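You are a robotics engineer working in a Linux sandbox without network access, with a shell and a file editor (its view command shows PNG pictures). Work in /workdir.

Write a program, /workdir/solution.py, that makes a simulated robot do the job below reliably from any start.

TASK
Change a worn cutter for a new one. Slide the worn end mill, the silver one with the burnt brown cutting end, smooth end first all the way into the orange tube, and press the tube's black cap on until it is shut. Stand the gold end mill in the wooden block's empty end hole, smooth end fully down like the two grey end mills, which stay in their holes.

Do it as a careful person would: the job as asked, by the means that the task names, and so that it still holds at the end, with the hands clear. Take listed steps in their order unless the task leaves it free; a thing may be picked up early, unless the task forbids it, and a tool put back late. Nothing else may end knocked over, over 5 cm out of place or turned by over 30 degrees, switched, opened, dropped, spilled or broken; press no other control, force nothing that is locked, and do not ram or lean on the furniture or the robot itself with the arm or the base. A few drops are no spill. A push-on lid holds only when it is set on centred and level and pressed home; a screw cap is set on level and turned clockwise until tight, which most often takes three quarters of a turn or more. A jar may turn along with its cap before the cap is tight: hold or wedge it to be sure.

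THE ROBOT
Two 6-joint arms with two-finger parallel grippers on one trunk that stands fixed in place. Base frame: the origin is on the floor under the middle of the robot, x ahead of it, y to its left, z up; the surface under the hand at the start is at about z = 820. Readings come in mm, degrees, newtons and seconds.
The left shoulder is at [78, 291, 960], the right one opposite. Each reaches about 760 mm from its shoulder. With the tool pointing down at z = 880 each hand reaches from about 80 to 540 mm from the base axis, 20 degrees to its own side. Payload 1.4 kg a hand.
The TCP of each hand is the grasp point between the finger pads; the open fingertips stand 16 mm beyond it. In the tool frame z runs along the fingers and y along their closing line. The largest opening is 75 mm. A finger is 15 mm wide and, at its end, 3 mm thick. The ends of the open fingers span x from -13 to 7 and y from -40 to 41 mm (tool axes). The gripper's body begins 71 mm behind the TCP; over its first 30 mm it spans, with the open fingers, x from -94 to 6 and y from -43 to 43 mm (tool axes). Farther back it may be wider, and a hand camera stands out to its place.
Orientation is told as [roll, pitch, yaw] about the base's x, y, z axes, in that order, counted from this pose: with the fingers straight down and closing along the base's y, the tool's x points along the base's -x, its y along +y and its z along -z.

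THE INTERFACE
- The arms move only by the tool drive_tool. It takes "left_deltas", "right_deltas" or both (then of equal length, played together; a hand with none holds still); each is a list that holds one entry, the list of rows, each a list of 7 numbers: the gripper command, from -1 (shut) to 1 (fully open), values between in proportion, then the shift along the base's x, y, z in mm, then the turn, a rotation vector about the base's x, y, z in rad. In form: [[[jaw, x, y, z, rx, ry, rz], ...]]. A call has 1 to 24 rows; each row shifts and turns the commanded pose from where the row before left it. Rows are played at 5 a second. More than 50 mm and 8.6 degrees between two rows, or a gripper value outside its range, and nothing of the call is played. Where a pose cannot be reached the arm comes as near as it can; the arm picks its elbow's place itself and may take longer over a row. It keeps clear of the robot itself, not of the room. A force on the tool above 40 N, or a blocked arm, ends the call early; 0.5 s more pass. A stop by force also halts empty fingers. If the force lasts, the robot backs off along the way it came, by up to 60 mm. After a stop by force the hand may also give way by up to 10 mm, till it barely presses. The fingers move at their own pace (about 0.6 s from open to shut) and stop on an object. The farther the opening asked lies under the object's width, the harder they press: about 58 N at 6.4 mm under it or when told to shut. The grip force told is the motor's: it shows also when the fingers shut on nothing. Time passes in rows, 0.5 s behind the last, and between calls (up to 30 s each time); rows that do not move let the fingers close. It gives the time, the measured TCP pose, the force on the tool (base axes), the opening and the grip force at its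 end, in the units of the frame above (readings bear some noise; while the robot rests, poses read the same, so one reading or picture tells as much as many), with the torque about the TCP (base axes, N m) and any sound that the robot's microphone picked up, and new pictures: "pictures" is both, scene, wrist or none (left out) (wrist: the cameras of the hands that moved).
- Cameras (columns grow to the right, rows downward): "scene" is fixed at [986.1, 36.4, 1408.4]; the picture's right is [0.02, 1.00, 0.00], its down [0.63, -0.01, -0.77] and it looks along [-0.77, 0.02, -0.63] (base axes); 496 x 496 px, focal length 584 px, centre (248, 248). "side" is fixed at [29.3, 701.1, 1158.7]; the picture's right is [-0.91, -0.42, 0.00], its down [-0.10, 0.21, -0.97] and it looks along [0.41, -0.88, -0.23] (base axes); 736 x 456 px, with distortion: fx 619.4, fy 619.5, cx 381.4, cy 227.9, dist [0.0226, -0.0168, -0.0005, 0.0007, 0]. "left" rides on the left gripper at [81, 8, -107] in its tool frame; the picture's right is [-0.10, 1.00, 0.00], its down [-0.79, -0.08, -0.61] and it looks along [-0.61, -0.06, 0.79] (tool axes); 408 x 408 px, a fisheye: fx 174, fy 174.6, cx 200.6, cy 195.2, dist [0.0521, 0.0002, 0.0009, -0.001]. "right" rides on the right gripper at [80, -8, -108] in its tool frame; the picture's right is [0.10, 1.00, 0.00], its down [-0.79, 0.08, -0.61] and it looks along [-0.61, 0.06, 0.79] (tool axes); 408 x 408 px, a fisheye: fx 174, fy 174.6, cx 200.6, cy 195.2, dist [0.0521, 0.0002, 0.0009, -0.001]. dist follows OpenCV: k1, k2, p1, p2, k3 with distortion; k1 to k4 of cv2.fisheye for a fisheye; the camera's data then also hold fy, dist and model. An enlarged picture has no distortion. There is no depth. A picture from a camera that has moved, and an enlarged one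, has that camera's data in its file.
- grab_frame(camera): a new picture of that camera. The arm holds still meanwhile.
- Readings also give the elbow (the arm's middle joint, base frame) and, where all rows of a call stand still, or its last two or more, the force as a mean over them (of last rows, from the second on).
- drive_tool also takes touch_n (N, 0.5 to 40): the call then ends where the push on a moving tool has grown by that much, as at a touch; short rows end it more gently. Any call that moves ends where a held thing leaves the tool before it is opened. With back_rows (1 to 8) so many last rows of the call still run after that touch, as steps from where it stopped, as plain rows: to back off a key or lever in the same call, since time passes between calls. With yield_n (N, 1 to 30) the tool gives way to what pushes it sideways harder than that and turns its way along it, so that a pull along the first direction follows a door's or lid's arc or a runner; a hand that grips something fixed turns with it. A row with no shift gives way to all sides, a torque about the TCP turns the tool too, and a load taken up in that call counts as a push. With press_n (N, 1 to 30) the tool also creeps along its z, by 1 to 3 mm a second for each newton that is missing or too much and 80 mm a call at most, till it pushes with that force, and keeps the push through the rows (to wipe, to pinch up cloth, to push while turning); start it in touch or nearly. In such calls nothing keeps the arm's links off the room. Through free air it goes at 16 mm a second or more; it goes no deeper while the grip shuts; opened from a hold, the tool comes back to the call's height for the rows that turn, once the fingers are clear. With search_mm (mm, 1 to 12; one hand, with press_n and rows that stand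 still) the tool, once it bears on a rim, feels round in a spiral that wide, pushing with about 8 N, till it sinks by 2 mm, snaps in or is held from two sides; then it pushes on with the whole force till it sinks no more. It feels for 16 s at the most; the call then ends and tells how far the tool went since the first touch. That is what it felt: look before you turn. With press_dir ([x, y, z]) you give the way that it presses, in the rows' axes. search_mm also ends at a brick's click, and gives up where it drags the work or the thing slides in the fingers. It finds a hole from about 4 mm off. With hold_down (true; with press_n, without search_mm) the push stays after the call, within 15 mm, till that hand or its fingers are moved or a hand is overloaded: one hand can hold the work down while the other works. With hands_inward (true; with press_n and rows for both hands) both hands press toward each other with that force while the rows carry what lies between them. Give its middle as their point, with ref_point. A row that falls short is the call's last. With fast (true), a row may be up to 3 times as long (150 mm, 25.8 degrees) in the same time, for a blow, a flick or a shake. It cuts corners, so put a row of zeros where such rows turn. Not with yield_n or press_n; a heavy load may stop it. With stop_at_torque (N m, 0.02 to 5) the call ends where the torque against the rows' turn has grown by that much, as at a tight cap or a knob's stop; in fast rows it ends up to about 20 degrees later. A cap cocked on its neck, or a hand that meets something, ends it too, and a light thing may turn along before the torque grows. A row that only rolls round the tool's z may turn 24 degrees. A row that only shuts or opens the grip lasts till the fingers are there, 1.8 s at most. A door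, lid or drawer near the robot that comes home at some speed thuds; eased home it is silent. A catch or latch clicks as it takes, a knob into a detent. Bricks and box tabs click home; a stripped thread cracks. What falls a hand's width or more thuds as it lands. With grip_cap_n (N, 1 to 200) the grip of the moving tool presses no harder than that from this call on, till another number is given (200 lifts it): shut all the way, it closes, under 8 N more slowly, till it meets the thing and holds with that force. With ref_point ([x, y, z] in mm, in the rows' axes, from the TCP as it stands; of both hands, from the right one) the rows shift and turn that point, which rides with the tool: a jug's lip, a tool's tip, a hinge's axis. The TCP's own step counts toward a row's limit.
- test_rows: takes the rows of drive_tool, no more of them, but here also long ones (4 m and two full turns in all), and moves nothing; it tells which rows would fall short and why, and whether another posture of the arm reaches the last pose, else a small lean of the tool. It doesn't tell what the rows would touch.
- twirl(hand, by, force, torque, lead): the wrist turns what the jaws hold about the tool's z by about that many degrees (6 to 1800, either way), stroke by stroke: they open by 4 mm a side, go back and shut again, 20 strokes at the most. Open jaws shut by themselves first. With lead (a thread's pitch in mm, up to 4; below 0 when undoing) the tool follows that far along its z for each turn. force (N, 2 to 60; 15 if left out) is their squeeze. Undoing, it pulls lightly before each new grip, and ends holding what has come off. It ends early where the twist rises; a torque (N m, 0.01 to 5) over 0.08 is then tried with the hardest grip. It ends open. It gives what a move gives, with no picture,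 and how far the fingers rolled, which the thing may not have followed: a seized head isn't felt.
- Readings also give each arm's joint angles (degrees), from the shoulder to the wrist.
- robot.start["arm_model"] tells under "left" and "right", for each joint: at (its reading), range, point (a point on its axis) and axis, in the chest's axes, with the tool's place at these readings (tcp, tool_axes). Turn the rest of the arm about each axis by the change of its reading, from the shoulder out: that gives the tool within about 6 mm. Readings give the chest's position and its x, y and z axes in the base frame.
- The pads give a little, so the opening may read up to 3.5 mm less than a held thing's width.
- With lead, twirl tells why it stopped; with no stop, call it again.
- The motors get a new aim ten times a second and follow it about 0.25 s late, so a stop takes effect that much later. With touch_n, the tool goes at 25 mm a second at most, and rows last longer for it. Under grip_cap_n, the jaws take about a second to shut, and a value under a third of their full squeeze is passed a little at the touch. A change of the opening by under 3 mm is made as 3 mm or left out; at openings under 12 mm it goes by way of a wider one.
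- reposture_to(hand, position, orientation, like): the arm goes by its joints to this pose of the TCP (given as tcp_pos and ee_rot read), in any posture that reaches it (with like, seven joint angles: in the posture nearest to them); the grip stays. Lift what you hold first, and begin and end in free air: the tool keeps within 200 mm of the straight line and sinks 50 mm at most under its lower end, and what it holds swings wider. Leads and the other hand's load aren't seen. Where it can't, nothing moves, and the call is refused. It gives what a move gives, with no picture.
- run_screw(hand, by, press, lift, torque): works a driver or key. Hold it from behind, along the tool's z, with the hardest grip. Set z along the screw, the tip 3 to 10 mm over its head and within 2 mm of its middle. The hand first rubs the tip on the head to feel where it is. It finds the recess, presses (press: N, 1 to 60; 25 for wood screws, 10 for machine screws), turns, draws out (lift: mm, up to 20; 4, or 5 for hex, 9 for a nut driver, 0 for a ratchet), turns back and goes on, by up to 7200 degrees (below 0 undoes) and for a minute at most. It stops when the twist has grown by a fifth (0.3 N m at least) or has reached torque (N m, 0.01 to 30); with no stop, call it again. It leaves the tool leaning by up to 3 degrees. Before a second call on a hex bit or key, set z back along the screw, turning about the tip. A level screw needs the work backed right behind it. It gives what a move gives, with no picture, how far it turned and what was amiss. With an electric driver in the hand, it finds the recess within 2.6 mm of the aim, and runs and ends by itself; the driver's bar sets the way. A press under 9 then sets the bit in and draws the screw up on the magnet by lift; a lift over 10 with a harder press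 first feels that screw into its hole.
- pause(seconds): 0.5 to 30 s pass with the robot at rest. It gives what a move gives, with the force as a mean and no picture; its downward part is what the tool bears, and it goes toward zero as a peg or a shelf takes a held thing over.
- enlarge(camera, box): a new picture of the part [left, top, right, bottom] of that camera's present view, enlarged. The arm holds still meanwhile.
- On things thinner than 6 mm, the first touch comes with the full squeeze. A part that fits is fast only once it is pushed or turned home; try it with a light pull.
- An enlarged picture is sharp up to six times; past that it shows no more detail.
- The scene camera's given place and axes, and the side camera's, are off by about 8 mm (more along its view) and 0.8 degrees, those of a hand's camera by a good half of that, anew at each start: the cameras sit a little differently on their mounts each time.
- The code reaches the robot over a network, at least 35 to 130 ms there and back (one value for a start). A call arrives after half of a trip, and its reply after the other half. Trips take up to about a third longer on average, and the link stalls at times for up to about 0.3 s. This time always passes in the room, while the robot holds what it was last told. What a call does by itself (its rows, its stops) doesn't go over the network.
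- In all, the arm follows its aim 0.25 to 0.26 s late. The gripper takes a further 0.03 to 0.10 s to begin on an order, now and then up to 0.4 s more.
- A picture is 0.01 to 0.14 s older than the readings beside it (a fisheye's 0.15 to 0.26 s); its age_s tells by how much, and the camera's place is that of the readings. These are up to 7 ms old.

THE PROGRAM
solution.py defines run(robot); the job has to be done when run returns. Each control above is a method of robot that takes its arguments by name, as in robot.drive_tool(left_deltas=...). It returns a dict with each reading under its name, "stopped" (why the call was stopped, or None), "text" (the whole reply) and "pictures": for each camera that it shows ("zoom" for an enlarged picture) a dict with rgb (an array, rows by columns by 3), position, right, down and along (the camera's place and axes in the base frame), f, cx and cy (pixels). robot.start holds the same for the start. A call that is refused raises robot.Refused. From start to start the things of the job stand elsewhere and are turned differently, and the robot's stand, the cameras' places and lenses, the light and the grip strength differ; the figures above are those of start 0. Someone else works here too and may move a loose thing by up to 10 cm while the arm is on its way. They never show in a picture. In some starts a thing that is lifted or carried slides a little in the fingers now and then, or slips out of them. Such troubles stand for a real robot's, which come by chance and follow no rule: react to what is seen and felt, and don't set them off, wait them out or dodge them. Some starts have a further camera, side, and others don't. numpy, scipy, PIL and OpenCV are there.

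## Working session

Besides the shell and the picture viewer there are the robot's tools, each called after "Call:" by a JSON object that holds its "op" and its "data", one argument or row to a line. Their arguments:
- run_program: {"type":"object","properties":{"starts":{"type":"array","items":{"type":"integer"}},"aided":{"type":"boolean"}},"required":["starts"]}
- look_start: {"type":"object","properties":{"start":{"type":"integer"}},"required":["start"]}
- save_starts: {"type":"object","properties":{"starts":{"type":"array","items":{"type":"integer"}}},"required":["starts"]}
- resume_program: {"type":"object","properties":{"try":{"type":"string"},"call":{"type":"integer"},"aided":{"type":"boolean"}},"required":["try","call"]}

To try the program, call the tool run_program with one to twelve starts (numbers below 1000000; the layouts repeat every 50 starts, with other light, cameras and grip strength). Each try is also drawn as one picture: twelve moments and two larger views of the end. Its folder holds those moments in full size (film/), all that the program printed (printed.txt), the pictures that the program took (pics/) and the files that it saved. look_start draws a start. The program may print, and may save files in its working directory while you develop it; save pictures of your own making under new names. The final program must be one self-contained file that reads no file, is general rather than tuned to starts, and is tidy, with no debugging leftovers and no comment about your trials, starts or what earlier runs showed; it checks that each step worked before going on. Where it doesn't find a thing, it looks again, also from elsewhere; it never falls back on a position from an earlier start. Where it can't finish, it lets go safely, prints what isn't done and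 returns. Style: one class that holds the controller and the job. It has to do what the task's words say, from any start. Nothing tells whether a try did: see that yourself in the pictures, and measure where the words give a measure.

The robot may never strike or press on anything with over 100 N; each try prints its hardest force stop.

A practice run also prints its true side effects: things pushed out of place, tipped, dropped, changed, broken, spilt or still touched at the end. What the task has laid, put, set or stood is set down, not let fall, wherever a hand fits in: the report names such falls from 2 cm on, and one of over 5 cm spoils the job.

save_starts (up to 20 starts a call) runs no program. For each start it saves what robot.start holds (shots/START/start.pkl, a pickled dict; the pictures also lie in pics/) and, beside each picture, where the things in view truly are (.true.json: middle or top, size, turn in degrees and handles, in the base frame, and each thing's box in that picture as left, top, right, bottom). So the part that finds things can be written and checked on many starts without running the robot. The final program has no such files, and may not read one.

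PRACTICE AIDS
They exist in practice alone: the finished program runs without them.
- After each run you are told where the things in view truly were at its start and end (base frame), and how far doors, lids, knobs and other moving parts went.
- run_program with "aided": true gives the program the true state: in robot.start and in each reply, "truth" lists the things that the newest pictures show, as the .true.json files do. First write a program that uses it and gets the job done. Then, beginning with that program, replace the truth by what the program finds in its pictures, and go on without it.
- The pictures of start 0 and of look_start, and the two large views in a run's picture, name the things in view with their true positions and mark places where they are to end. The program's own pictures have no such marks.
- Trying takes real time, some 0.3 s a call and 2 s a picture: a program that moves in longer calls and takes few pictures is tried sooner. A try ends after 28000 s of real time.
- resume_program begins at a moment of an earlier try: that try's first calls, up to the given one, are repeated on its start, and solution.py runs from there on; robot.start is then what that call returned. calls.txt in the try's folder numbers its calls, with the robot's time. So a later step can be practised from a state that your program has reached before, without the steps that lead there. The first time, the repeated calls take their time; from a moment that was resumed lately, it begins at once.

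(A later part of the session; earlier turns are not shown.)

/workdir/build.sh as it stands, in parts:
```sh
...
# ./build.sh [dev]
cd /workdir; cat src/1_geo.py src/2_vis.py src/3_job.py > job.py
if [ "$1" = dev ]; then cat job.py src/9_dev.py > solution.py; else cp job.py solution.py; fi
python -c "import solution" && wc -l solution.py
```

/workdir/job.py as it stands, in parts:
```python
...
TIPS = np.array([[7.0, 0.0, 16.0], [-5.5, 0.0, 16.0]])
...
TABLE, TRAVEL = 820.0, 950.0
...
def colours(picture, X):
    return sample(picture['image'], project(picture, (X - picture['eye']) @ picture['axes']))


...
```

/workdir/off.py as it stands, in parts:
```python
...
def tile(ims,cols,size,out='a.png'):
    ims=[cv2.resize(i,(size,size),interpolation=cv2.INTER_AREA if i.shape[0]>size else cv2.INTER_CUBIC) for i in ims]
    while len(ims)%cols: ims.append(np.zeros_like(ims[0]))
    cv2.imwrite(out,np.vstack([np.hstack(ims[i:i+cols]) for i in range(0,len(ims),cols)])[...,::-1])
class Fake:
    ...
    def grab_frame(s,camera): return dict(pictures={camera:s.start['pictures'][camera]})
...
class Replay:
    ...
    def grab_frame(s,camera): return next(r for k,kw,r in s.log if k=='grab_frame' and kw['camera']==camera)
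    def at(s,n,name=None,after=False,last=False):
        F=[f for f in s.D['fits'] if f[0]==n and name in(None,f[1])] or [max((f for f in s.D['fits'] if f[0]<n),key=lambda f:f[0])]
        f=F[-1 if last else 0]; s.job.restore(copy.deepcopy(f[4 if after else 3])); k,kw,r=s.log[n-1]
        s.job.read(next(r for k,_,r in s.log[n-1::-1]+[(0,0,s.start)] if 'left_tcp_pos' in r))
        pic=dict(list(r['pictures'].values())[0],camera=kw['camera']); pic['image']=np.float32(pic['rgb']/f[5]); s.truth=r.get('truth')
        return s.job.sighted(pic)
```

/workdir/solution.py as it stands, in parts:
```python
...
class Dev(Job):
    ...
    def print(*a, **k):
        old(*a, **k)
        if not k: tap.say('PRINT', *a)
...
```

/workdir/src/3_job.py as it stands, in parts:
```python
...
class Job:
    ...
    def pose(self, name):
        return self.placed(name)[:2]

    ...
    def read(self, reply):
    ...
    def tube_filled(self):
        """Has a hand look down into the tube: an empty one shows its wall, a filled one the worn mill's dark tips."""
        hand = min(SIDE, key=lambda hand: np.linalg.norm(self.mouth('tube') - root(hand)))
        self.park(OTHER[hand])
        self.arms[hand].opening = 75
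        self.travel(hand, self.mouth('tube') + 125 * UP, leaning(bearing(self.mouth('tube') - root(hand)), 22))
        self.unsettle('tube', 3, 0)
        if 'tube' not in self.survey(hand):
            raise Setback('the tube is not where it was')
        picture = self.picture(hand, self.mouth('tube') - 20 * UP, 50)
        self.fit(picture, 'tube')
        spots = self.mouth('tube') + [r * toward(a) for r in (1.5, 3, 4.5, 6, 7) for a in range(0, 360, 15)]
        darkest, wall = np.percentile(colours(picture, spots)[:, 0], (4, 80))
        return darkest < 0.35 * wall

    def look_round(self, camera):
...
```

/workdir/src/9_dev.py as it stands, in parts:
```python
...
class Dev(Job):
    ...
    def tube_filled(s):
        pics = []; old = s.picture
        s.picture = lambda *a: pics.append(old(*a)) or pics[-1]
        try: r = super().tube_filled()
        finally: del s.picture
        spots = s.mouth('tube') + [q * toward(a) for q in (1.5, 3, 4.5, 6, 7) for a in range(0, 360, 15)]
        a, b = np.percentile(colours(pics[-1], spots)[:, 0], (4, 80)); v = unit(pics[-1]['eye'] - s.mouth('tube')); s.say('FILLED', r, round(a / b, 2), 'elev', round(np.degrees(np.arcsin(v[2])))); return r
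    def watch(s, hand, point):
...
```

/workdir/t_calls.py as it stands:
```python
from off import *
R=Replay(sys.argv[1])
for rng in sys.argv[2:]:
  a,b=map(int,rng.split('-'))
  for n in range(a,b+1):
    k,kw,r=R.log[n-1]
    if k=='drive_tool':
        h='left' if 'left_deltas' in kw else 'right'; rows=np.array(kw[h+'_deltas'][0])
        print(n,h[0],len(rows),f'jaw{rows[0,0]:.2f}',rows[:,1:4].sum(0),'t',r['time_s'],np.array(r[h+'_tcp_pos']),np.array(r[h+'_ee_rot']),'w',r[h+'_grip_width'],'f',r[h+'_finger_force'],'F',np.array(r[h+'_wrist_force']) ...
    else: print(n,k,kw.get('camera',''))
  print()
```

```bash
cd /workdir && export OMP_NUM_THREADS=1 && python - <<'E'
s=open('src/3_job.py').read()
s=s.replace('''        """Has a hand look down into the tube: an empty one shows its wall, a filled one the worn mill's dark tips."""''','''        """Has a hand look down into the tube: an empty one is orange all over, a filled one shows the mill's grey tips."""''')
s=s.replace('''        darkest, wall = np.percentile(colours(picture, spots)[:, 0], (4, 80))
        return darkest < 0.35 * wall
''','''        red, _, blue = colours(picture, spots).T + 0.05
        return np.percentile(blue / red, 92) > 0.38
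''')
open('src/3_job.py','w').write(s)
s=open('src/9_dev.py').read()
s=s.replace("a, b = np.percentile(colours(pics[-1], spots)[:, 0], (4, 80)); v","c = colours(pics[-1], spots) + 0.05; a, b = np.percentile(c[:, 2] / c[:, 0], 92), 1; v")
open('src/9_dev.py','w').write(s)
E
awk '/PICK/{p=1} p' runs/026_start21/trace.txt | grep -v glide | cut -c1-170 | head -70
```

```text
[37 70s] PICK worn l 42 180 22 e15.2
[40 79s]  survey scene tube[14.5 13.2  0. ] block[16.1 16.8 -0. ] gold[14.1 15.8 -0. ] worn[13.2 14.2 -0. ]
[41 79s]  survey left cap[13.7 14.   0. ] tube[14.2 12.8  0. ] block[15.4 16.9 -0. ] gold[13.3 15.8 -0. ] worn[12.5 14.3 -0. ]
[43 85s]   settle 1 err [-1.   0.6 -2.2] sag [0.0, 0.0, 0.0, 0.0, 0.0, 0.0]
[44 85s]  inspect left worn[12.3 14.5 -0. ]
[46 88s]  inspect left worn[11.9 15.2 -0. ]
[48 92s]  picked True 10.6
[48 92s] LAY [446.6  74.1 826. ] 75
[52 101s]  survey scene tube[13.9 13.2  0. ] block[14.9 17.3 -0. ] gold[12.8 15.9 -0. ]
[53 101s]  survey left cap[13.5 13.9  0. ] gold[13.2 15.8 -0. ]
[55 107s]   settle 1 err [-1.9  0.5 -0.8] sag [0.0, 0.0, 0.0, 0.0, 0.0, 0.0]
[61 116s]  survey left cap[13.2 13.6  0. ] gold[12.9 15.7 -0. ] worn[12.4 14.4 -0. ]
[61 116s] PICK worn l 80 0 -20 e15.2
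[64 126s]  survey scene tube[13.7 13.   0. ] block[14.8 17.  -0. ] gold[12.9 15.7 -0. ] worn[12.3 14.4 -0. ]
[65 126s]  survey left cap[10.  14.3  0. ] tube[11.1 13.1  0. ] block[10.4 20.7 -0. ] gold[ 8.1 17.6 -0. ] worn[ 8.  14.9 -0. ]
[67 132s]   settle 1 err [-0.5 -0.3  0.2] sag [0.0, 0.0, 0.0, 0.0, 0.0, 0.0]
[68 132s]  inspect left worn[ 7.5 14.7  0. ]
[70 135s]  inspect left worn[ 7.3 14.6  0. ]
[72 139s]  picked True 10.9
[74 141s]  inspect left worn[ 6.4 14.7  2.1]
[78 154s]  WATCH right [ 365.  -202.3 1017.5]
[79 154s]   fit FAILED scene block 96 [0.41, 0.37]
[79 154s]   fit FAILED scene gold 50 [0.0, 0.02]
[79 154s]   fit FAILED scene gold 50 [0.0, 0.02]
[79 154s]   fit FAILED scene block 96 [0.41, 0.37]
[79 154s]   fit FAILED scene block 96 [0.28, 0.24]
[79 154s]   adopt scene block False [730.8 140.1 838. ] -> [753.2 126.4 838. ] 73
[79 154s]   fit FAILED scene block 96 [0.16, 0.12]
[79 154s]   adopt scene block False [730.8 140.1 838. ] -> [751.1 119.9 838. ] 71
[79 154s]  survey scene 
[80 154s]  survey right tube[12.4 13.9  0. ] block[11.4 21.8 -0. ] gold[ 8.9 18.3 -0. ]
[81 154s]  survey left tube[12.  13.8  0. ]
[82 154s]  inspect left worn[11.1 15.9  1. ]
[84 161s]   settle 1 err [-0.5 -0.1 -2.2] sag [0.0, 0.0, 0.0, 0.0, 0.0, 0.0]
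[85 161s]  inspect left tube[12.2 13.9  0. ] worn[11.4 15.5 -0.2]
[86 161s]  inspect right tube[11.7 14.4  0. ] worn[12.1 14.9 -0.6]
[87 161s]   fit FAILED scene tube 15 [0.03, 0.08]
[87 161s]   fit FAILED scene worn 0 [0, 0]
[87 161s]  inspect scene 
[87 161s]  MEASURE landing [-0.29, -1.47] h 17.9 slant 1.8 held [71.   0.1 39.4] [-0.937, -0.003, -0.349] True
[88 164s]   settle 1 err [-0.8 -1.   0.1] sag [0.0, 0.0, 0.0, 0.0, 0.0, 0.0]
[89 164s]  inspect left tube[11.8 14.4  0. ] worn[11.9 15.1 -0.3]
[90 164s]  inspect right tube[11.7 14.4  0. ] worn[12.1 14.8 -0.3]
[91 164s]   fit FAILED scene tube 14 [0.07, 0.13]
[91 164s]   fit FAILED scene worn 0 [0, 0]
[91 164s]  inspect scene 
[91 164s]  MEASURE landing [-0.51, -1.68] h 10.1 slant 1.2 held [71.   0.1 39.8] [-0.937, -0.003, -0.349] True
[92 168s]  trim 1 [0.47, -0.2]
[93 168s]  inspect left tube[11.9 14.5  0. ] worn[11.8 14.  -0.3]
[94 168s]  inspect right tube[11.6 14.6  0. ] worn[11.5 14.1 -0.2]
[95 168s]   fit FAILED scene tube 14 [0.0, 0.06]
[95 168s]   fit FAILED scene worn 0 [0, 0]
[95 168s]  inspect scene 
[95 168s]  MEASURE landing [-0.01, -0.25] h 9.3 slant 0.9 held [71.   0.1 39.6] [-0.938, -0.004, -0.347] True
[102 176s] DIP worn True [-0.2  0.2 -6. ]
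[113 203s]   fit FAILED right tube 88 [0.22, 0.21]
[113 203s]   adopt right tube False [445.7 -50.3 866. ] -> [ 446.3 -105.   866. ] 0
[113 203s]  survey right cap[10.5 15.2  0. ] block[10.8 21.7 -0. ] gold[ 8.3 18.7 -0. ]
[113 203s] PRINT Setback: the tube is not where it was.
[113 203s] CLEAR
[116 210s]   fit FAILED scene tube 88 [0.08, 0.07]
[116 210s]  survey scene block[730.7 141.7 838. ] gold[ 8.3 18.5 -0. ]
[119 217s]   fit FAILED left tube 88 [0.2, 0.08]
[119 217s]  survey left cap[10.5 15.1  0. ] block[10.7 21.8 -0. ] gold[ 8.3 18.6 -0. ]
[124 230s]   fit FAILED right tube 88 [0.0, 0.02]
[124 230s]  survey right cap[10.6 15.1  0. ] block[730.8 141.9 838. ] gold[ 8.3 18.7 -0. ]
[129 244s]   fit FAILED left tube 88 [0.1, 0.06]
[129 244s]  survey left cap[10.6 15.1  0. ] block[730.7 141.9 838. ]
[135 259s]  survey right cap[10.7 15.4  0. ] block[730.8 142.3 838. ] gold[ 8.3 19.1 -0. ]
[141 273s]   fit FAILED left tube 88 [0.17, 0.12]
```

```bash
cd /workdir && export OMP_NUM_THREADS=1 && python t_calls.py 026_start21 96-113 | cut -c1-190; grep -E "^\[(10[2-9]|11[0-2]) " runs/026_start21/trace.txt | cut -c1-140; ls runs/026_start21/film | head -20; sed -n 1,12p runs/026_start21/calls.txt
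```

```text
96 l 2 jaw-1.00 [ 0.5 -0.5 -7.2] t 169.7 [421.  -55.  999.5] [-13.1 -70.4 -33.1] w 10.9 f 58.0 F [ 1.6 -0.5  1.7] 
97 l 2 jaw-1.00 [ 0.1 -0.1 -2. ] t 170.7 [421.9 -54.7 996.5] [-13.  -70.2 -33.1] w 10.9 f 57.9 F [-1.   1.5  0.1] 
98 l 2 jaw-1.00 [ 0.1 -0.1 -2. ] t 171.8 [422.  -54.9 995. ] [-13.  -70.  -33.2] w 10.9 f 58.3 F [-1.8  1.7  0.3] 
99 l 2 jaw-1.00 [ 0.1 -0.1 -2. ] t 172.7 [422.5 -54.7 992.6] [-12.9 -69.9 -33.2] w 10.9 f 57.6 F [ 0.  -0.3 -0.2] 
100 l 2 jaw-1.00 [ 0.1 -0.1 -2. ] t 173.7 [422.2 -54.4 990.4] [-12.7 -69.5 -33.4] w 10.9 f 58.7 F [-0.6  0.8  0.3] 
101 l 2 jaw-1.00 [ 0.1 -0.1 -2. ] t 174.7 [421.9 -55.2 988.8] [-12.5 -69.3 -33.6] w 10.9 f 57.8 F [-2.3  2.4  0.1] 
102 l 2 jaw-1.00 [ 0.1 -0.1 -2. ] t 175.7 [422.4 -55.1 986.9] [-12.5 -69.2 -33.6] w 10.9 f 58.2 F [-1.   0.6 -2.3] 
103 l 17 jaw-1.00 [ -2.5   2.1 -62.7] t 179.7 [420.1 -53.4 925.3] [-13.1 -69.2 -33. ] w 10.9 f 58.0 F [-0.9  0.2  1.2] 
104 l 3 jaw-0.58 [0. 0. 0.] t 181.1 [421.8 -54.9 928.5] [-14.  -70.1 -32.2] w 16.0 f 0.0 F [-0.3  0.1  1.1] 
105 l 3 jaw-0.44 [0. 0. 0.] t 182.4 [423.2 -56.6 932.5] [-14.6 -71.2 -31.6] w 21.0 f 0.0 F [ 0.4 -0.3  1.1] 
106 l 3 jaw-0.23 [0. 0. 0.] t 183.6 [423.1 -56.6 932.5] [-14.5 -71.2 -31.6] w 28.8 f 0.0 F [-0.3  0.6  1.7] 
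107 l 8 jaw-0.23 [ 0.9 -1.9 33.9] t 185.8 [422.6 -57.4 955.7] [-14.3 -70.9 -32. ] w 28.8 f 0.1 F [ 1.   0.6 -2.8] 
108 l 5 jaw-0.23 [-0.8 -0.5 54.9] t 187.3 [ 422.6  -58.2 1009.8] [-14.2 -70.9 -32.1] w 28.8 f 0.0 F [ 0.   0.4 -2.4] 
109 l 24 jaw-0.23 [-227.5  276.7   17.7] t 192.7 [ 197.1  218.  1037.2] [ -4.7 -22.7 -23.1] w 28.8 f 0.0 F [ 1.2 -2.3  2.5] 
110 l 20 jaw-0.23 [-19.  160.8  -0.8] t 197.3 [ 177.6  380.1 1037.5] [ -4.8 -20.4  43.1] w 28.8 f 0.1 F [ 1.7 -0.1  1.2] 
111 reposture_to 
112 r 22 jaw1.00 [ 82.  145.   21.9] t 203.0 [ 442.   -67.2 1027.3] [ -2.8 -18.3  38.1] w 75.0 f 0.0 F [-5.3 -4.4 -3.3] 
113 grab_frame right

[102 176s] DIP worn True [-0.2  0.2 -6. ]
[103 180s]   glide left [436.6 -41.9 926.7] err [-0.8  0.1 -0.8]
[107 186s]   glide left [439.  -45.1 958.2] err [-0.5 -0.7 -1. ]
[108 187s]   glide left [ 438.5  -45.8 1013.9] err [-0.2 -0.4 -1.3]
00_0s.png
01_39s.png
02_85s.png
03_133s.png
04_209s.png
05_314s.png
06_430s.png
07_565s.png
08_683s.png
09_828s.png
10_980s.png
11_1148s.png
1 0.1 s grab_frame
2 0.2 s grab_frame
3 0.2 s grab_frame
4 2.6 s drive_tool
5 7.2 s drive_tool
6 8.0 s reposture_to
7 10.7 s drive_tool
8 16.1 s drive_tool
9 16.9 s reposture_to
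10 16.9 s grab_frame
11 17.4 s enlarge
12 17.9 s enlarge
```

```bash
cd /workdir && export OMP_NUM_THREADS=1 && cat > mkprobe.py <<'E'
# mkprobe.py run first last picture_call : replays logged calls, with a picture after each
from off import *
R=Replay(sys.argv[1]); a,b,pc=map(int,sys.argv[2:5])
calls=[(k,kw) for k,kw,r in R.log[a-1:b] if k in('drive_tool','reposture_to')]
k,kw,_=R.log[pc-1]
open('solution.py','w').write(f"""CALLS={calls!r}
def run(robot):
    robot.{k}(**{kw!r})
    for k,kw in CALLS:
        r=getattr(robot,k)(**kw); h='left' if 'left_deltas' in kw else 'right'
        print(r[h+'_tcp_pos'],r[h+'_ee_rot'],[l for l in r['text'].split('\\n') if 'heard' in l])
        robot.{k}(**{kw!r})
""")
print(kw)
E
python mkprobe.py 026_start21 103 108 94; cut -c1-200 solution.py
```

```text
{'camera': 'right', 'box': [165, 94, 233, 162]}
CALLS=[('drive_tool', {'left_deltas': [[[-1.0, -1.3138652191660185, 0.46142555337267055, -7.607126338805074, -0.0016432164146492048, 0.002570892783440211, -0.0030441186342002884], [-1.0, -0.0857925324
def run(robot):
    robot.enlarge(**{'camera': 'right', 'box': [165, 94, 233, 162]})
    for k,kw in CALLS:
        r=getattr(robot,k)(**kw); h='left' if 'left_deltas' in kw else 'right'
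        print(r[h+'_tcp_pos'],r[h+'_ee_rot'],[l for l in r['text'].split('\n') if 'heard' in l])
        robot.enlarge(**{'camera': 'right', 'box': [165, 94, 233, 162]})
```

```bash
cd /workdir && sed -i 's/\[165, 94, 233, 162\]/[145, 85, 255, 195]/g' solution.py
```

```text
(no output)
```

Call:
{"op": "resume_program", "data": {
  "try": "026_start21",
  "call": 102
}}

```text
start 21: the program ran to its end; ended at 188 s after 13 calls; force stops 0; side effects: none; picture: runs/027_start21/film.png
truly, at the start (base frame, mm): worn 12 mm end mill middle [444.0, 100.0, 826.0], turned -90.0 degrees; tube top [434.0, -65.0, 824.0], turned 51.0 degrees; end mill tube middle [434.0, -65.0, 866.0], turned 51.0 degrees; 12 mm end mill middle [559.0, 150.0, 826.0], turned -90.0 degrees; fourth block hole top [720.0, 63.0, 828.0], turned -90.0 degrees; tube cap middle [460.0, 10.0, 829.0], turned -90.0 degrees; tool holder middle [462.0, 503.0, 1087.0], turned -90.0 degrees; tool holder middle [549.0, 511.0, 1082.0], turned -90.0 degrees
truly, at the end (base frame, mm): worn 12 mm end mill middle [432.0, -64.0, 865.0], turned 61.0 degrees; tube top [434.0, -65.0, 824.0], turned 51.0 degrees; end mill tube middle [434.0, -65.0, 866.0], turned 51.0 degrees; 12 mm end mill middle [559.0, 150.0, 826.0], turned -90.0 degrees; fourth block hole top [720.0, 63.0, 828.0], turned -90.0 degrees; tube cap middle [460.0, 10.0, 829.0], turned -90.0 degrees; collet middle [726.0, -140.0, 844.0], turned -90.0 degrees; 12 mm end mill middle [720.0, 101.0, 869.0], turned -50.0 degrees; collet middle [726.0, -192.0, 844.0], turned -90.0 degrees; end mill block middle [720.0, 120.0, 838.0], turned -90.0 degrees; collet middle [726.0, -244.0, 844.0], turned -90.0 degrees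; collet middle [776.0, -140.0, 844.0], turned -90.0 degrees; collet tray middle [750.0, -190.0, 829.0], turned -88.0 degrees; 12 mm end mill middle [720.0, 177.0, 869.0], turned -90.0 degrees
truly, parts that move: bench scale tare button slides from 0 (shut) to 2 (open) mm: -0 at the start, -0 to -0 on the way, -0 at the end
[420.6, -53.5, 925.0] [-13.2, -69.3, -32.9] []
[421.9, -54.9, 928.4] [-14.1, -70.2, -32.1] []
[423.0, -56.4, 931.7] [-14.5, -71.0, -31.6] []
[423.0, -56.4, 931.7] [-14.5, -71.0, -31.7] []
[422.6, -57.1, 956.0] [-14.6, -71.1, -31.7] []
[422.7, -57.8, 1010.3] [-14.2, -70.9, -32.0] []
```

```bash
cd /workdir && export OMP_NUM_THREADS=1 && python - <<'E'
from off import *
fs=sorted(glob.glob('runs/027_start21/pics/*.png')); print(fs)
tile([cv2.imread(f)[...,::-1] for f in fs[-7:-1]],3,330)
E
python mkprobe.py 026_start21 109 112 79; cut -c1-100 solution.py
```

```text
['runs/027_start21/pics/127_zoom.png', 'runs/027_start21/pics/129_zoom.png', 'runs/027_start21/pics/131_zoom.png', 'runs/027_start21/pics/133_zoom.png', 'runs/027_start21/pics/136_zoom.png', 'runs/027_start21/pics/138_zoom.png', 'runs/027_start21/pics/140_zoom.png']
{'camera': 'scene'}
CALLS=[('drive_tool', {'left_deltas': [[[-0.2293333333333334, -2.49775132023575, 12.437952795196153,
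def run(robot):
    robot.grab_frame(**{'camera': 'scene'})
    for k,kw in CALLS:
        r=getattr(robot,k)(**kw); h='left' if 'left_deltas' in kw else 'right'
        print(r[h+'_tcp_pos'],r[h+'_ee_rot'],[l for l in r['text'].split('\n') if 'heard' in l])
        robot.grab_frame(**{'camera': 'scene'})
```

View /workdir/a.png

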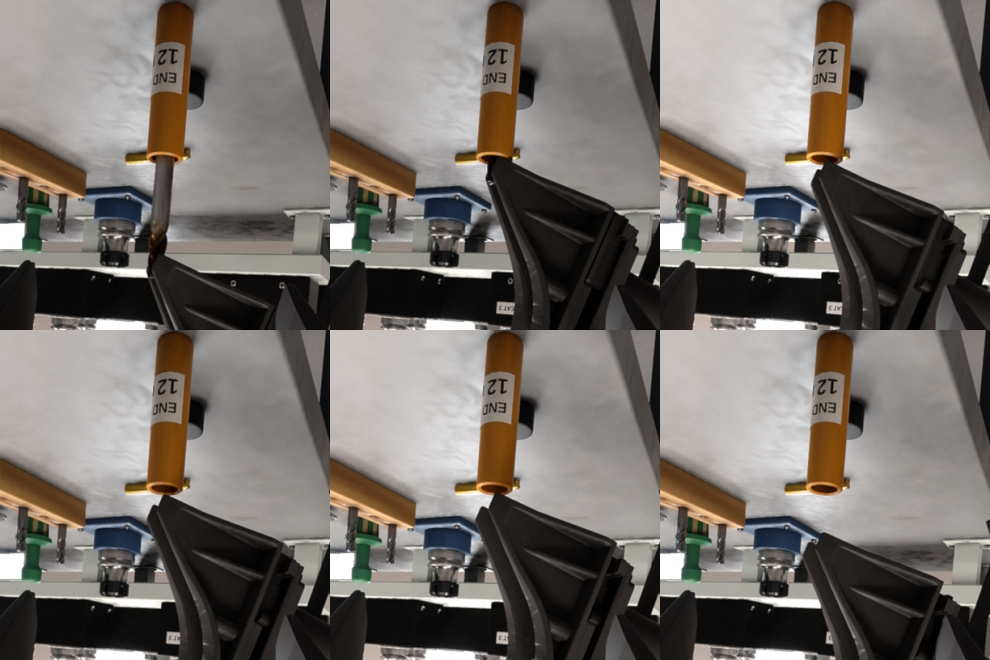

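Call:
{"op": "resume_program", "data": {
  "try": "026_start21",
  "call": 108
}}

```text
start 21: the program ran to its end; ended at 203 s after 9 calls; force stops 0; side effects: tube tipped; tube was pushed out of place; picture: runs/028_start21/film.png
truly, at the start (base frame, mm): worn 12 mm end mill middle [444.0, 100.0, 826.0], turned -90.0 degrees; tube top [434.0, -65.0, 824.0], turned 51.0 degrees; end mill tube middle [434.0, -65.0, 866.0], turned 51.0 degrees; 12 mm end mill middle [559.0, 150.0, 826.0], turned -90.0 degrees; fourth block hole top [720.0, 63.0, 828.0], turned -90.0 degrees; tube cap middle [460.0, 10.0, 829.0], turned -90.0 degrees; tool holder middle [462.0, 503.0, 1087.0], turned -90.0 degrees; tool holder middle [549.0, 511.0, 1082.0], turned -90.0 degrees
truly, at the end (base frame, mm): worn 12 mm end mill middle [504.0, -117.0, 829.0], turned 88.0 degrees; tube top [454.0, -116.0, 832.0], turned -92.0 degrees; end mill tube middle [496.0, -118.0, 832.0], turned -92.0 degrees; 12 mm end mill middle [559.0, 150.0, 826.0], turned -90.0 degrees; fourth block hole top [720.0, 63.0, 828.0], turned -90.0 degrees; tube cap middle [460.0, 10.0, 829.0], turned -90.0 degrees; tool holder middle [462.0, 503.0, 1087.0], turned -90.0 degrees; collet middle [726.0, -140.0, 844.0], turned -90.0 degrees; 12 mm end mill middle [720.0, 101.0, 869.0], turned -50.0 degrees; collet middle [726.0, -192.0, 844.0], turned -90.0 degrees; end mill block middle [720.0, 120.0, 838.0], turned -90.0 degrees; collet middle [726.0, -244.0, 844.0], turned -90.0 degrees; collet middle [776.0, -140.0, 844.0], turned -90.0 degrees; collet tray middle [750.0, -190.0, 829.0], turned -88.0 degrees; tool holder middle [549.0, 511.0, 1082.0], turned -90.0 degrees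; 12 mm end mill middle [720.0, 177.0, 869.0], turned -90.0 degrees
[197.5, 218.3, 1037.4] [-4.9, -22.6, -23.0] []
[176.7, 380.3, 1037.3] [-4.9, -20.2, 43.2] []
[361.6, -210.8, 1004.8] [-2.4, -52.5, 65.8] []
[443.3, -66.5, 1027.8] [-2.9, -18.5, 37.9] []
```

```bash
cd /workdir && export OMP_NUM_THREADS=1 && python - <<'E'
from off import *
fs=sorted(glob.glob('runs/028_start21/pics/*.png')); print(fs)
tile([cv2.imread(f)[...,::-1] for f in fs[-5:-1]],4,300)
E
python - <<'E'
from off import *
R=Replay('026_start21')
for n in (104,105,106,107): print(R.log[n-1][2]['text'][:400],'\n')
E
```

```text
['runs/028_start21/pics/136_scene.png', 'runs/028_start21/pics/138_scene.png', 'runs/028_start21/pics/140_scene.png', 'runs/028_start21/pics/142_scene.png', 'runs/028_start21/pics/144_scene.png']
time_s: 181.1
left_tcp_pos: [421.8, -54.9, 928.5]
left_ee_rot: [-14.0, -70.1, -32.2]
left_wrist_force: [-0.3, 0.1, 1.1]
left_mean force: [-0.63, 0.76, 1.24]
left_wrist_torque: [0.12, 0.08, 0.02]
left_grip_width: 16.0
left_finger_force: 0.0
left_joint angles: [42.9, 17.9, 0.0, 125.8, -34.4, 86.1, 3.6]
left_elbow: [134.1, 231.0, 1211.0]
right_tcp_pos: [361.6, -210.9, 1005.0]
right_ee_rot: [-2.4, -52 

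time_s: 182.4
left_tcp_pos: [423.2, -56.6, 932.5]
left_ee_rot: [-14.6, -71.2, -31.6]
left_wrist_force: [0.4, -0.3, 1.1]
left_mean force: [-0.13, -0.28, 1.16]
left_wrist_torque: [0.05, 0.03, -0.03]
left_grip_width: 21.0
left_finger_force: 0.0
left_joint angles: [42.9, 18.0, 0.0, 125.8, -35.5, 86.2, 3.6]
left_elbow: [134.1, 231.0, 1211.0]
right_tcp_pos: [361.5, -210.9, 1005.0]
right_ee_rot: [-2.4, - 

time_s: 183.6
left_tcp_pos: [423.1, -56.6, 932.5]
left_ee_rot: [-14.5, -71.2, -31.6]
left_wrist_force: [-0.3, 0.6, 1.7]
left_mean force: [-0.01, -0.06, 0.93]
left_wrist_torque: [0.04, 0.06, -0.01]
left_grip_width: 28.8
left_finger_force: 0.0
left_joint angles: [42.9, 18.0, 0.0, 125.8, -35.5, 86.2, 3.6]
left_elbow: [134.1, 231.0, 1211.0]
right_tcp_pos: [361.5, -210.9, 1005.0]
right_ee_rot: [-2.4, - 

time_s: 185.8
left_tcp_pos: [422.6, -57.4, 955.7]
left_ee_rot: [-14.3, -70.9, -32.0]
left_wrist_force: [1.0, 0.6, -2.8]
left_mean force: [0.46, 0.16, -3.17]
left_wrist_torque: [-0.05, -0.03, -0.01]
left_grip_width: 28.8
left_finger_force: 0.1
left_joint angles: [43.0, 14.7, 0.0, 123.3, -29.5, 86.2, 3.6]
left_elbow: [123.1, 241.1, 1215.0]
right_tcp_pos: [361.5, -210.8, 1004.9]
right_ee_rot: [-2.4,  
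```

View /workdir/a.png

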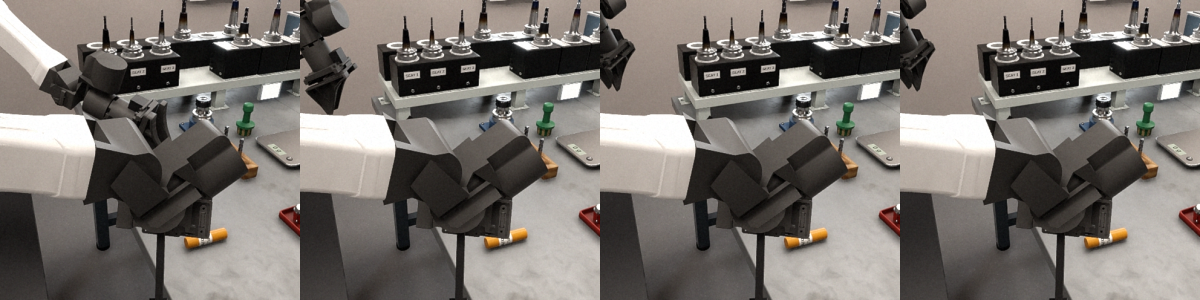

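```bash
cd /workdir && cat > solution.py <<'E'
def run(robot):
    for i in range(14):
        r=robot.grab_frame(camera='right')
        print(r.get('time_s'),[(t['name'][:9],t['centre'],t.get('tilt')) for t in r['truth'] if t['name'] in('end mill tube','worn 12 mm end mill')])
E
```

```text
(no output)
```

Call:
{"op": "resume_program", "data": {
  "try": "026_start21",
  "call": 104,
  "aided": true
}}

```text
start 21: the program ran to its end; ended at 182 s after 14 calls; force stops 0; side effects: tube tipped; tube was pushed out of place; picture: runs/029_start21/film.png
truly, at the start (base frame, mm): worn 12 mm end mill middle [444.0, 100.0, 826.0], turned -90.0 degrees; tube top [434.0, -65.0, 824.0], turned 51.0 degrees; end mill tube middle [434.0, -65.0, 866.0], turned 51.0 degrees; 12 mm end mill middle [559.0, 150.0, 826.0], turned -90.0 degrees; fourth block hole top [720.0, 63.0, 828.0], turned -90.0 degrees; tube cap middle [460.0, 10.0, 829.0], turned -90.0 degrees; tool holder middle [462.0, 503.0, 1087.0], turned -90.0 degrees; tool holder middle [549.0, 511.0, 1082.0], turned -90.0 degrees
truly, at the end (base frame, mm): worn 12 mm end mill middle [504.0, -117.0, 829.0], turned 88.0 degrees; tube top [454.0, -116.0, 832.0], turned -92.0 degrees; end mill tube middle [496.0, -118.0, 832.0], turned -92.0 degrees; 12 mm end mill middle [559.0, 150.0, 826.0], turned -90.0 degrees; fourth block hole top [720.0, 63.0, 828.0], turned -90.0 degrees; tube cap middle [460.0, 10.0, 829.0], turned -90.0 degrees; collet middle [726.0, -140.0, 844.0], turned -90.0 degrees; collet middle [726.0, -192.0, 844.0], turned -90.0 degrees; 12 mm end mill middle [720.0, 101.0, 869.0], turned -50.0 degrees; end mill block middle [720.0, 120.0, 838.0],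 turned -90.0 degrees; collet middle [726.0, -244.0, 844.0], turned -90.0 degrees; collet tray middle [750.0, -190.0, 829.0], turned -88.0 degrees; collet middle [776.0, -140.0, 844.0], turned -90.0 degrees; 12 mm end mill middle [720.0, 177.0, 869.0], turned -90.0 degrees
None [('worn 12 m', [504.0, -117.0, 829.0], 91), ('end mill ', [496.0, -118.0, 832.0], 91)]
None [('worn 12 m', [504.0, -117.0, 829.0], 91), ('end mill ', [496.0, -118.0, 832.0], 91)]
None [('worn 12 m', [504.0, -117.0, 829.0], 91), ('end mill ', [496.0, -118.0, 832.0], 91)]
None [('worn 12 m', [504.0, -117.0, 829.0], 91), ('end mill ', [496.0, -118.0, 832.0], 91)]
None [('worn 12 m', [504.0, -117.0, 829.0], 91), ('end mill ', [496.0, -118.0, 832.0], 91)]
None [('worn 12 m', [504.0, -117.0, 829.0], 91), ('end mill ', [496.0, -118.0, 832.0], 91)]
None [('worn 12 m', [504.0, -117.0, 829.0], 91), ('end mill ', [496.0, -118.0, 832.0], 91)]
None [('worn 12 m', [504.0, -117.0, 829.0], 91), ('end mill ', [496.0, -118.0, 832.0], 91)]
None [('worn 12 m', [504.0, -117.0, 829.0], 91), ('end mill ', [496.0, -118.0, 832.0], 91)]
None [('worn 12 m', [504.0, -117.0, 829.0], 91), ('end mill ', [496.0, -118.0, 832.0], 91)]
None [('worn 12 m', [504.0, -117.0, 829.0], 91), ('end mill ', [496.0, -118.0, 832.0], 91)]
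None [('worn 12 m', [504.0, -117.0, 829.0], 91), ('end mill ', [496.0, -118.0, 832.0], 91)]
None [('worn 12 m', [504.0, -117.0, 829.0], 91), ('end mill ', [496.0, -118.0, 832.0], 91)]
None [('worn 12 m', [504.0, -117.0, 829.0], 91), ('end mill ', [496.0, -118.0, 832.0], 91)]
```

```bash
cd /workdir && export OMP_NUM_THREADS=1 && cat > t_picks2.py <<'E'
from off import *
# for each mill pick: the believed grip geometry just before closing, and whether it was lost
rows=[]
for d in sorted(sum([glob.glob(f'runs/{a}*') for a in sys.argv[1:]],[])):
    T=open(d+'/trace.txt').read().split('\n'); R=None; ev=[]
    for l in T:
        m=re.match(r"\[(\d+) \d+s\] (PICK (\w+) (.*)| picked True|PRINT Setback: the fingers have lost|LAY|DIP|.*heard)",l)
        if m: ev.append((int(m[1]),m[2]))
    for i,(n,e) in enumerate(ev):
        if not e.startswith('PICK') or 'cap' in e[:9]: continue
        nxt=[x for x in ev[i+1:]]; upto=next((k for k,x in enumerate(nxt) if x[1].startswith('PICK')),len(nxt)); nxt=nxt[:upto]
        R=R or Replay(d[5:]); end=nxt[-1][0] if nxt else n
        close=next((k+1 for k in range(n,min(end+1,len(R.log))) if R.log[k][1].get('grip_cap_n')==200 and any(v[0][0][0]==-1 for kk,v in R.log[k][1].items() if 'deltas' in kk)),None)
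        if not close: continue
        name=e.split()[1]; hand='left' if 'left_deltas' in R.log[close-1][1] else 'right'
        R.at(close-1,name,after=True,last=True); j=R.job; j.read(R.log[close-1][2]); p,A=j.pose(hand); f,B=j.pose(name)
        tips=p+TIPS@A.T; lost=next((x[0] for x in nxt if 'lost' in x[1]),None)
        g=[x for x in re.findall(r"(?<![\.\d])-?\d+",e)][:3]
        rows.append((int(g[2]),int(g[0]),round(tips[:,2].min()-TABLE,1),d[5:],close,name,hand[0],((tips-f)@B[:,2]).round(1).tolist(),R.log[close-1][2][hand+'_grip_width'],f'LOST+{lost-close}' if lost else ''))
for r in sorted(rows): print(*r)
E
python t_picks2.py 023 024 025 026
```

```text
-30 75 1.6 023_start9 710 gold l [60.0, 70.8] 10.8 
-30 75 2.5 025_start23 244 gold l [60.1, 70.9] 10.8 
-30 75 3.0 023_start9 1823 gold l [60.1, 70.9] 10.8 
-30 75 3.1 023_start9 1339 gold l [60.1, 70.9] 10.8 
-30 75 4.5 025_start17 212 gold r [59.6, 70.3] 11.1 
-30 75 6.2 025_start17 189 gold r [61.5, 72.3] 11.1 LOST+2
-30 80 0.3 024_start9 70 worn l [67.1, 77.9] 10.8 
-30 80 0.3 026_start4 69 worn l [65.1, 75.9] 10.8 
-30 80 0.3 026_start5 72 worn l [65.1, 75.9] 10.8 
-30 80 0.5 025_start4 84 worn l [65.1, 76.0] 11.0 LOST+2
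-30 80 0.5 025_start5 70 worn l [64.5, 75.3] 10.8 
-30 80 0.6 023_start22 69 worn l [66.1, 76.9] 10.9 
-30 80 0.8 023_start9 72 worn l [66.3, 77.1] 10.8 
-30 80 0.9 026_start26 74 worn l [64.6, 75.3] 11.0 LOST+2
-30 80 0.9 026_start26 93 worn l [66.2, 77.1] 10.8 
-30 80 1.1 025_start23 71 worn l [66.3, 77.1] 10.8 
-30 80 1.2 026_start19 71 worn l [64.3, 75.2] 11.0 
-30 80 1.5 025_start11 70 worn l [65.1, 75.9] 11.1 
-30 80 1.8 026_start1 106 worn r [64.3, 75.1] 11.1 
-30 80 1.8 026_start23 271 worn l [64.6, 75.4] 10.8 
-30 80 2.1 025_start6 72 worn l [64.8, 75.6] 10.9 
-30 80 5.2 026_start17 109 worn r [63.1, 73.8] 11.1 
-30 80 6.6 026_start11 86 worn r [63.8, 74.5] 11.1 
-30 80 7.2 023_start0 72 worn r [64.3, 75.0] 10.9 
-25 75 4.7 026_start1 239 gold r [60.4, 71.7] 11.1 
-25 75 6.9 026_start17 269 gold r [60.8, 72.1] 11.1 
-25 80 0.6 025_start4 143 worn l [65.3, 76.6] 10.8 
-25 80 0.9 026_start18 77 worn l [66.9, 78.2] 10.8 LOST+2
-25 80 1.1 025_start18 68 worn l [66.2, 77.5] 10.8 LOST+2
-25 80 4.2 026_start14 92 worn r [65.7, 77.0] 10.8 
-20 42 0.0 025_start4 103 worn l [53.3, 41.5] 10.8 
-20 75 1.0 026_start5 242 gold l [62.9, 74.7] 10.8 LOST+1
-20 75 1.0 026_start5 308 gold l [62.6, 74.3] 11.0 
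-20 75 1.1 024_start20 235 gold l [63.8, 75.5] 11.0 
-20 75 1.1 026_start5 261 gold l [61.9, 73.7] 10.8 LOST+4
-20 75 1.4 025_start17 250 gold r [61.8, 73.5] 11.1 
-20 75 1.4 025_start17 288 gold r [62.8, 74.5] 11.1 
-20 75 1.6 023_start22 220 gold l [65.0, 76.8] 10.9 
-20 75 1.9 023_start9 205 gold l [64.2, 76.0] 10.8 
-20 75 2.2 024_start9 230 gold r [64.5, 76.2] 10.8 
-20 75 2.3 026_start23 416 gold r [63.9, 75.6] 10.8 
-20 75 2.4 026_start13 304 gold r [64.7, 76.4] 10.9 
-20 75 2.6 025_start6 273 gold l [63.6, 75.3] 10.9 
-20 75 2.8 025_start25 236 gold l [64.0, 75.7] 11.2 
-20 75 3.4 025_start18 332 gold l [62.6, 74.3] 10.8 
-20 75 3.7 026_start18 315 gold r [63.2, 74.9] 10.8 
-20 75 4.0 026_start18 293 gold r [64.5, 76.2] 10.8 LOST+2
-20 75 4.3 023_start0 210 gold r [62.7, 74.4] 10.9 
-20 75 4.3 026_start11 282 gold r [63.4, 75.1] 11.1 
-20 75 4.6 025_start18 306 gold l [63.6, 75.4] 10.8 LOST+2
-20 75 4.7 026_start19 241 gold r [63.8, 75.5] 11.0 LOST+2
-20 75 5.2 026_start19 262 gold r [64.0, 75.7] 11.0 
-20 80 0.3 025_start4 126 worn l [68.1, 79.8] 10.8 LOST+1
-20 80 1.0 025_start18 93 worn l [68.2, 80.0] 10.8 
-20 80 1.0 026_start18 134 worn l [67.2, 78.9] 10.8 
-20 80 1.2 026_start13 92 worn l [68.1, 79.9] 10.9 LOST+2
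-20 80 1.2 026_start13 133 worn l [67.0, 78.7] 10.9 LOST+1
-20 80 1.2 026_start21 71 worn l [67.9, 79.6] 10.9 
-20 80 1.2 026_start23 73 worn l [68.1, 79.9] 10.8 LOST+1
-20 80 1.3 026_start13 151 worn l [66.4, 78.1] 10.9 
-20 80 1.3 026_start23 91 worn l [68.4, 80.2] 10.8 
-20 80 1.5 026_start13 73 worn l [67.6, 79.3] 10.9 LOST+2
-20 80 1.9 026_start1 87 worn r [65.9, 77.6] 11.1 LOST+2
-20 80 3.1 025_start17 49 worn r [67.2, 78.9] 11.1 
-20 80 3.7 024_start20 79 worn r [67.3, 79.0] 11.0 
-20 80 4.9 025_start25 71 worn l [69.2, 80.9] 10.8 
12 5 3.2 025_start25 46 worn l [8.6, -3.6] 10.8 
12 12 2.0 026_start13 110 worn l [8.6, 20.8] 10.9 
12 42 1.3 023_start0 44 worn l [44.3, 32.1] 10.9 
22 42 0.1 026_start18 108 worn l [41.9, 30.3] 10.8 
22 42 0.4 026_start5 217 gold l [45.1, 33.5] 10.6 
22 42 1.0 024_start9 44 worn l [43.1, 31.5] 10.6 
22 42 1.0 025_start18 155 worn l [38.0, 49.7] 10.8 LOST+2
22 42 1.2 026_start13 277 gold l [42.4, 30.8] 10.9 
22 42 1.3 025_start5 42 worn l [44.1, 32.5] 10.6 
22 42 1.3 026_start1 48 worn l [42.0, 30.4] 10.7 
22 42 1.5 026_start19 47 worn l [44.0, 32.4] 10.6 
22 42 1.6 026_start5 46 worn l [42.8, 31.2] 10.6 
22 42 1.7 026_start21 47 worn l [42.5, 30.9] 10.6 
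22 42 1.9 025_start25 211 gold l [42.3, 30.7] 10.8 
22 42 2.0 023_start9 46 worn l [43.3, 31.7] 10.6 
34 12 1.1 024_start20 210 gold l [8.9, -1.5] 10.8 
34 27 1.9 026_start14 57 worn l [24.4, 14.1] 10.6 
34 42 0.8 025_start18 281 gold l [40.0, 29.6] 10.5 
34 42 0.9 026_start5 282 gold l [45.1, 55.5] 10.6 
34 42 1.0 024_start9 203 gold l [40.0, 29.6] 10.8 
34 42 1.0 026_start1 213 gold l [39.1, 28.7] 10.7 LOST+6
34 42 1.1 025_start4 60 worn l [39.6, 29.2] 10.6 
34 42 1.2 026_start18 265 gold l [39.5, 29.1] 10.8 
34 42 1.3 023_start22 44 worn l [38.5, 28.1] 10.7 
34 42 1.4 023_start0 181 gold l [39.5, 29.1] 10.8 
34 42 1.4 023_start9 181 gold l [40.4, 30.0] 10.8 
34 42 1.4 026_start4 45 worn l [40.3, 29.9] 10.6 
34 42 1.5 025_start4 42 worn l [39.1, 28.7] 10.6 LOST+2
34 42 1.6 026_start19 214 gold l [39.2, 28.8] 10.8 
34 42 1.7 026_start23 387 gold l [39.2, 28.8] 10.8 
34 42 1.8 025_start6 249 gold l [38.4, 28.1] 10.9 
34 42 1.8 026_start18 51 worn l [39.7, 29.3] 10.5 
34 42 2.0 025_start18 44 worn l [39.3, 28.9] 10.5 
34 42 2.7 026_start26 48 worn l [40.0, 29.7] 10.8 
34 42 2.8 025_start11 45 worn l [38.7, 28.3] 10.8 
34 42 2.9 025_start6 43 worn l [39.0, 28.6] 10.7 
34 42 3.0 026_start11 254 gold l [38.3, 28.0] 10.8 
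34 57 1.6 026_start17 81 worn l [54.1, 43.8] 10.7 
34 72 1.7 026_start17 62 worn l [68.0, 57.7] 10.7 LOST+2
34 72 1.8 024_start20 44 worn l [68.8, 58.4] 10.8 
34 72 2.1 026_start13 47 worn l [69.7, 59.3] 10.5 
34 72 2.5 023_start22 192 gold l [67.4, 57.0] 10.9 
34 72 2.5 026_start11 57 worn l [68.1, 57.8] 10.8 
34 78 1.0 025_start17 159 gold l [75.4, 65.0] 10.9 
34 78 1.0 026_start17 239 gold l [74.7, 64.4] 10.9 
34 78 2.1 026_start23 47 worn l [75.2, 64.8] 10.6 
34 78 2.9 025_start23 45 worn l [73.9, 63.6] 10.6 
```

```bash
cd /workdir && export OMP_NUM_THREADS=1 && python t_calls.py 026_start13 71-75 131-134 | cut -c1-170; python t_calls.py 026_start23 71-74 | cut -c1-170; python - <<'E'
from off import *
R=Replay('026_start13')
print([l for l in R.log[74][2]['text'].split('\n') if not re.match('(left|right|chest|time)',l)][:5])
E
cat > solution.py <<'E'
def run(robot):
    for i in range(16):
        r=robot.drive_tool(left_deltas=[[[-1,0,0,3 if i<8 else 10,0,0,0]]],pictures='wrist')
        print(r['left_tcp_pos'],r['left_grip_width'],r['left_finger_force'],[(t['centre'],t.get('tilt')) for t in r['truth'] if t['name']=='worn 12 mm end mill'],r['stopped'])
E
```

```text
71 l 8 jaw-0.25 [ -3.6   1.1 -33.4] t 144.4 [413.5 123.2 834.3] [-0.3 17.4 63.9] w 27.7 f 0.0 F [0.6 0.  2.2] 
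72 enlarge left
73 l 7 jaw-1.00 [0. 0. 0.] t 146.9 [413.8 123.9 834.4] [-0.3 17.8 64.1] w 10.9 f 60.1 F [ 2.6 -1.   2.8] 
74 l 6 jaw-1.00 [ 4.6 -4.3 31. ] t 148.7 [413.1 123.7 848. ] [-0.2 17.8 64. ] w 10.9 f 59.9 F [-0.1  0.6 -3.3] 
75 l 8 jaw-1.00 [ -2.8  -0.1 115.1] t 150.6 [412.6 124.5 921.9] [ 0.  17.9 64.1] w 0.0 f 45.9 F [-0.3 -0.7  0. ] stopped in row 4 (left hand): the held thing left the too

131 l 8 jaw-0.25 [ -3.3   0.2 -33.7] t 262.6 [418.4 156.2 833.5] [ 0.3 17.4 63.8] w 27.7 f 0.0 F [-0.2 -0.5  2.9] 
132 enlarge left
133 l 7 jaw-1.00 [0. 0. 0.] t 265.1 [418.3 155.6 833.8] [ 0.1 17.6 63.7] w 10.9 f 60.4 F [2.4 0.1 3.3] 
134 l 6 jaw-1.00 [ 4.4 -3.2 30.5] t 266.8 [417.3 155.8 849.5] [ 0.1 17.6 63.9] w 0.0 f 46.2 F [-0.5  0.3 -2. ] stopped in row 6 (left hand): the held thing left the tool;

71 l 8 jaw-0.25 [ -3.9   0.3 -32.7] t 141.2 [403.2 126.5 834.9] [-0.7 18.9 70.8] w 27.6 f 0.4 F [0.8 0.  3.3] 
72 enlarge left
73 l 7 jaw-1.00 [0. 0. 0.] t 143.6 [403.1 126.6 835. ] [-0.7 19.1 70.8] w 10.8 f 58.9 F [0.6 0.4 3.4] 
74 l 6 jaw-1.00 [ 5.6 -3.2 29.7] t 145.1 [404.  126.1 850.6] [-1.2 19.1 70.6] w 0.0 f 45.5 F [-0.8  0.5 -1.4] stopped in row 6 (left hand): the held thing left the tool; 

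['stopped in row 4 (left hand): the held thing left the tool; the commanded pose is now the measured one']
```

Call:
{"op": "resume_program", "data": {
  "try": "026_start13",
  "call": 133,
  "aided": true
}}

```text
start 13: the program ran to its end; ended at 279 s after 16 calls; force stops 0; side effects: none; picture: runs/030_start13/film.png
truly, at the start (base frame, mm): worn 12 mm end mill middle [394.0, 50.0, 826.0], turned -90.0 degrees; tube top [419.0, 8.0, 824.0], turned 25.0 degrees; end mill tube middle [419.0, 8.0, 866.0], turned 25.0 degrees; 12 mm end mill middle [509.0, 100.0, 826.0], turned -90.0 degrees; fourth block hole top [670.0, 13.0, 828.0], turned -90.0 degrees; tube cap middle [410.0, -40.0, 829.0], turned -90.0 degrees; tool holder middle [412.0, 453.0, 1087.0], turned -90.0 degrees; tool holder middle [499.0, 461.0, 1082.0], turned -90.0 degrees; collet nut middle [670.0, 270.0, 927.0], turned -90.0 degrees; 12 mm end mill middle [670.0, 127.0, 869.0], turned -90.0 degrees; collet chuck middle [670.0, 270.0, 882.0], turned -90.0 degrees; 12 mm end mill middle [670.0, 51.0, 869.0], turned -50.0 degrees; tool holder middle [604.0, 467.0, 1090.0], turned -90.0 degrees; end mill block middle [670.0, 70.0, 838.0], turned -90.0 degrees
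truly, at the end (base frame, mm): worn 12 mm end mill middle [393.0, 129.0, 826.0], turned 150.0 degrees; tube top [419.0, 8.0, 824.0], turned 25.0 degrees; end mill tube middle [419.0, 8.0, 866.0], turned 25.0 degrees; 12 mm end mill middle [509.0, 100.0, 826.0], turned -90.0 degrees; fourth block hole top [670.0, 13.0, 828.0], turned -90.0 degrees; tube cap middle [410.0, -40.0, 829.0], turned -90.0 degrees; 12 mm end mill middle [670.0, 127.0, 869.0], turned -90.0 degrees; collet nut middle [670.0, 270.0, 927.0], turned -90.0 degrees; collet chuck middle [670.0, 270.0, 882.0], turned -90.0 degrees; 12 mm end mill middle [670.0, 51.0, 869.0], turned -50.0 degrees; end mill block middle [670.0, 70.0, 838.0], turned -90.0 degrees; tool holder middle [412.0, 453.0, 1087.0], turned -90.0 degrees; tool holder middle [499.0, 461.0, 1082.0], turned -90.0 degrees; tool holder middle [604.0, 467.0, 1090.0], turned -90.0 degrees; taper wiper middle [800.0, 210.0, 873.0], turned -90.0 degrees; bench scale tare button middle [814.0, 10.0, 839.0], slid to -0.0 (shut 0.0, open 2.0)
truly, parts that move: bench scale tare button slides from 0 (shut) to 2 (open) mm: -0 at the start, -0 to -0 on the way, -0 at the end
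[418.2, 156.2, 834.0] 10.9 60.2 [([399.0, 126.0, 826.0], 90)] None
[417.9, 155.9, 834.2] 10.9 60.3 [([399.0, 126.0, 826.0], 90)] None
[417.2, 155.5, 834.2] 10.9 59.6 [([398.0, 127.0, 826.0], 90)] None
[415.5, 156.5, 834.8] 10.9 59.9 [([396.0, 128.0, 826.0], 90)] None
[415.2, 157.6, 835.6] 10.9 60.3 [([395.0, 128.0, 827.0], 90)] None
[413.9, 157.3, 836.8] 10.9 60.1 [([394.0, 128.0, 828.0], 90)] None
[412.9, 157.6, 837.8] 10.9 60.3 [([393.0, 128.0, 829.0], 90)] None
[413.7, 157.6, 841.2] 10.9 59.7 [([394.0, 128.0, 833.0], 90)] None
[414.1, 157.3, 854.1] 0.0 46.2 [([393.0, 129.0, 826.0], 90)] stopped in row 1 (left hand): the held thing left the tool; the commanded pose is now the measured one
[410.8, 157.5, 856.6] 0.0 45.9 [([393.0, 129.0, 826.0], 90)] None
[411.6, 157.8, 867.5] 0.0 46.0 [([393.0, 129.0, 826.0], 90)] None
[411.3, 158.2, 876.5] 0.0 46.3 [([393.0, 129.0, 826.0], 90)] None
[411.6, 157.3, 887.0] 0.0 45.5 [([393.0, 129.0, 826.0], 90)] None
[411.7, 158.0, 897.4] 0.0 45.6 [([393.0, 129.0, 826.0], 90)] None
[411.7, 157.6, 907.7] 0.0 46.3 [([393.0, 129.0, 826.0], 90)] None
[412.5, 158.2, 917.3] 0.0 46.3 [([393.0, 129.0, 826.0], 90)] None
```

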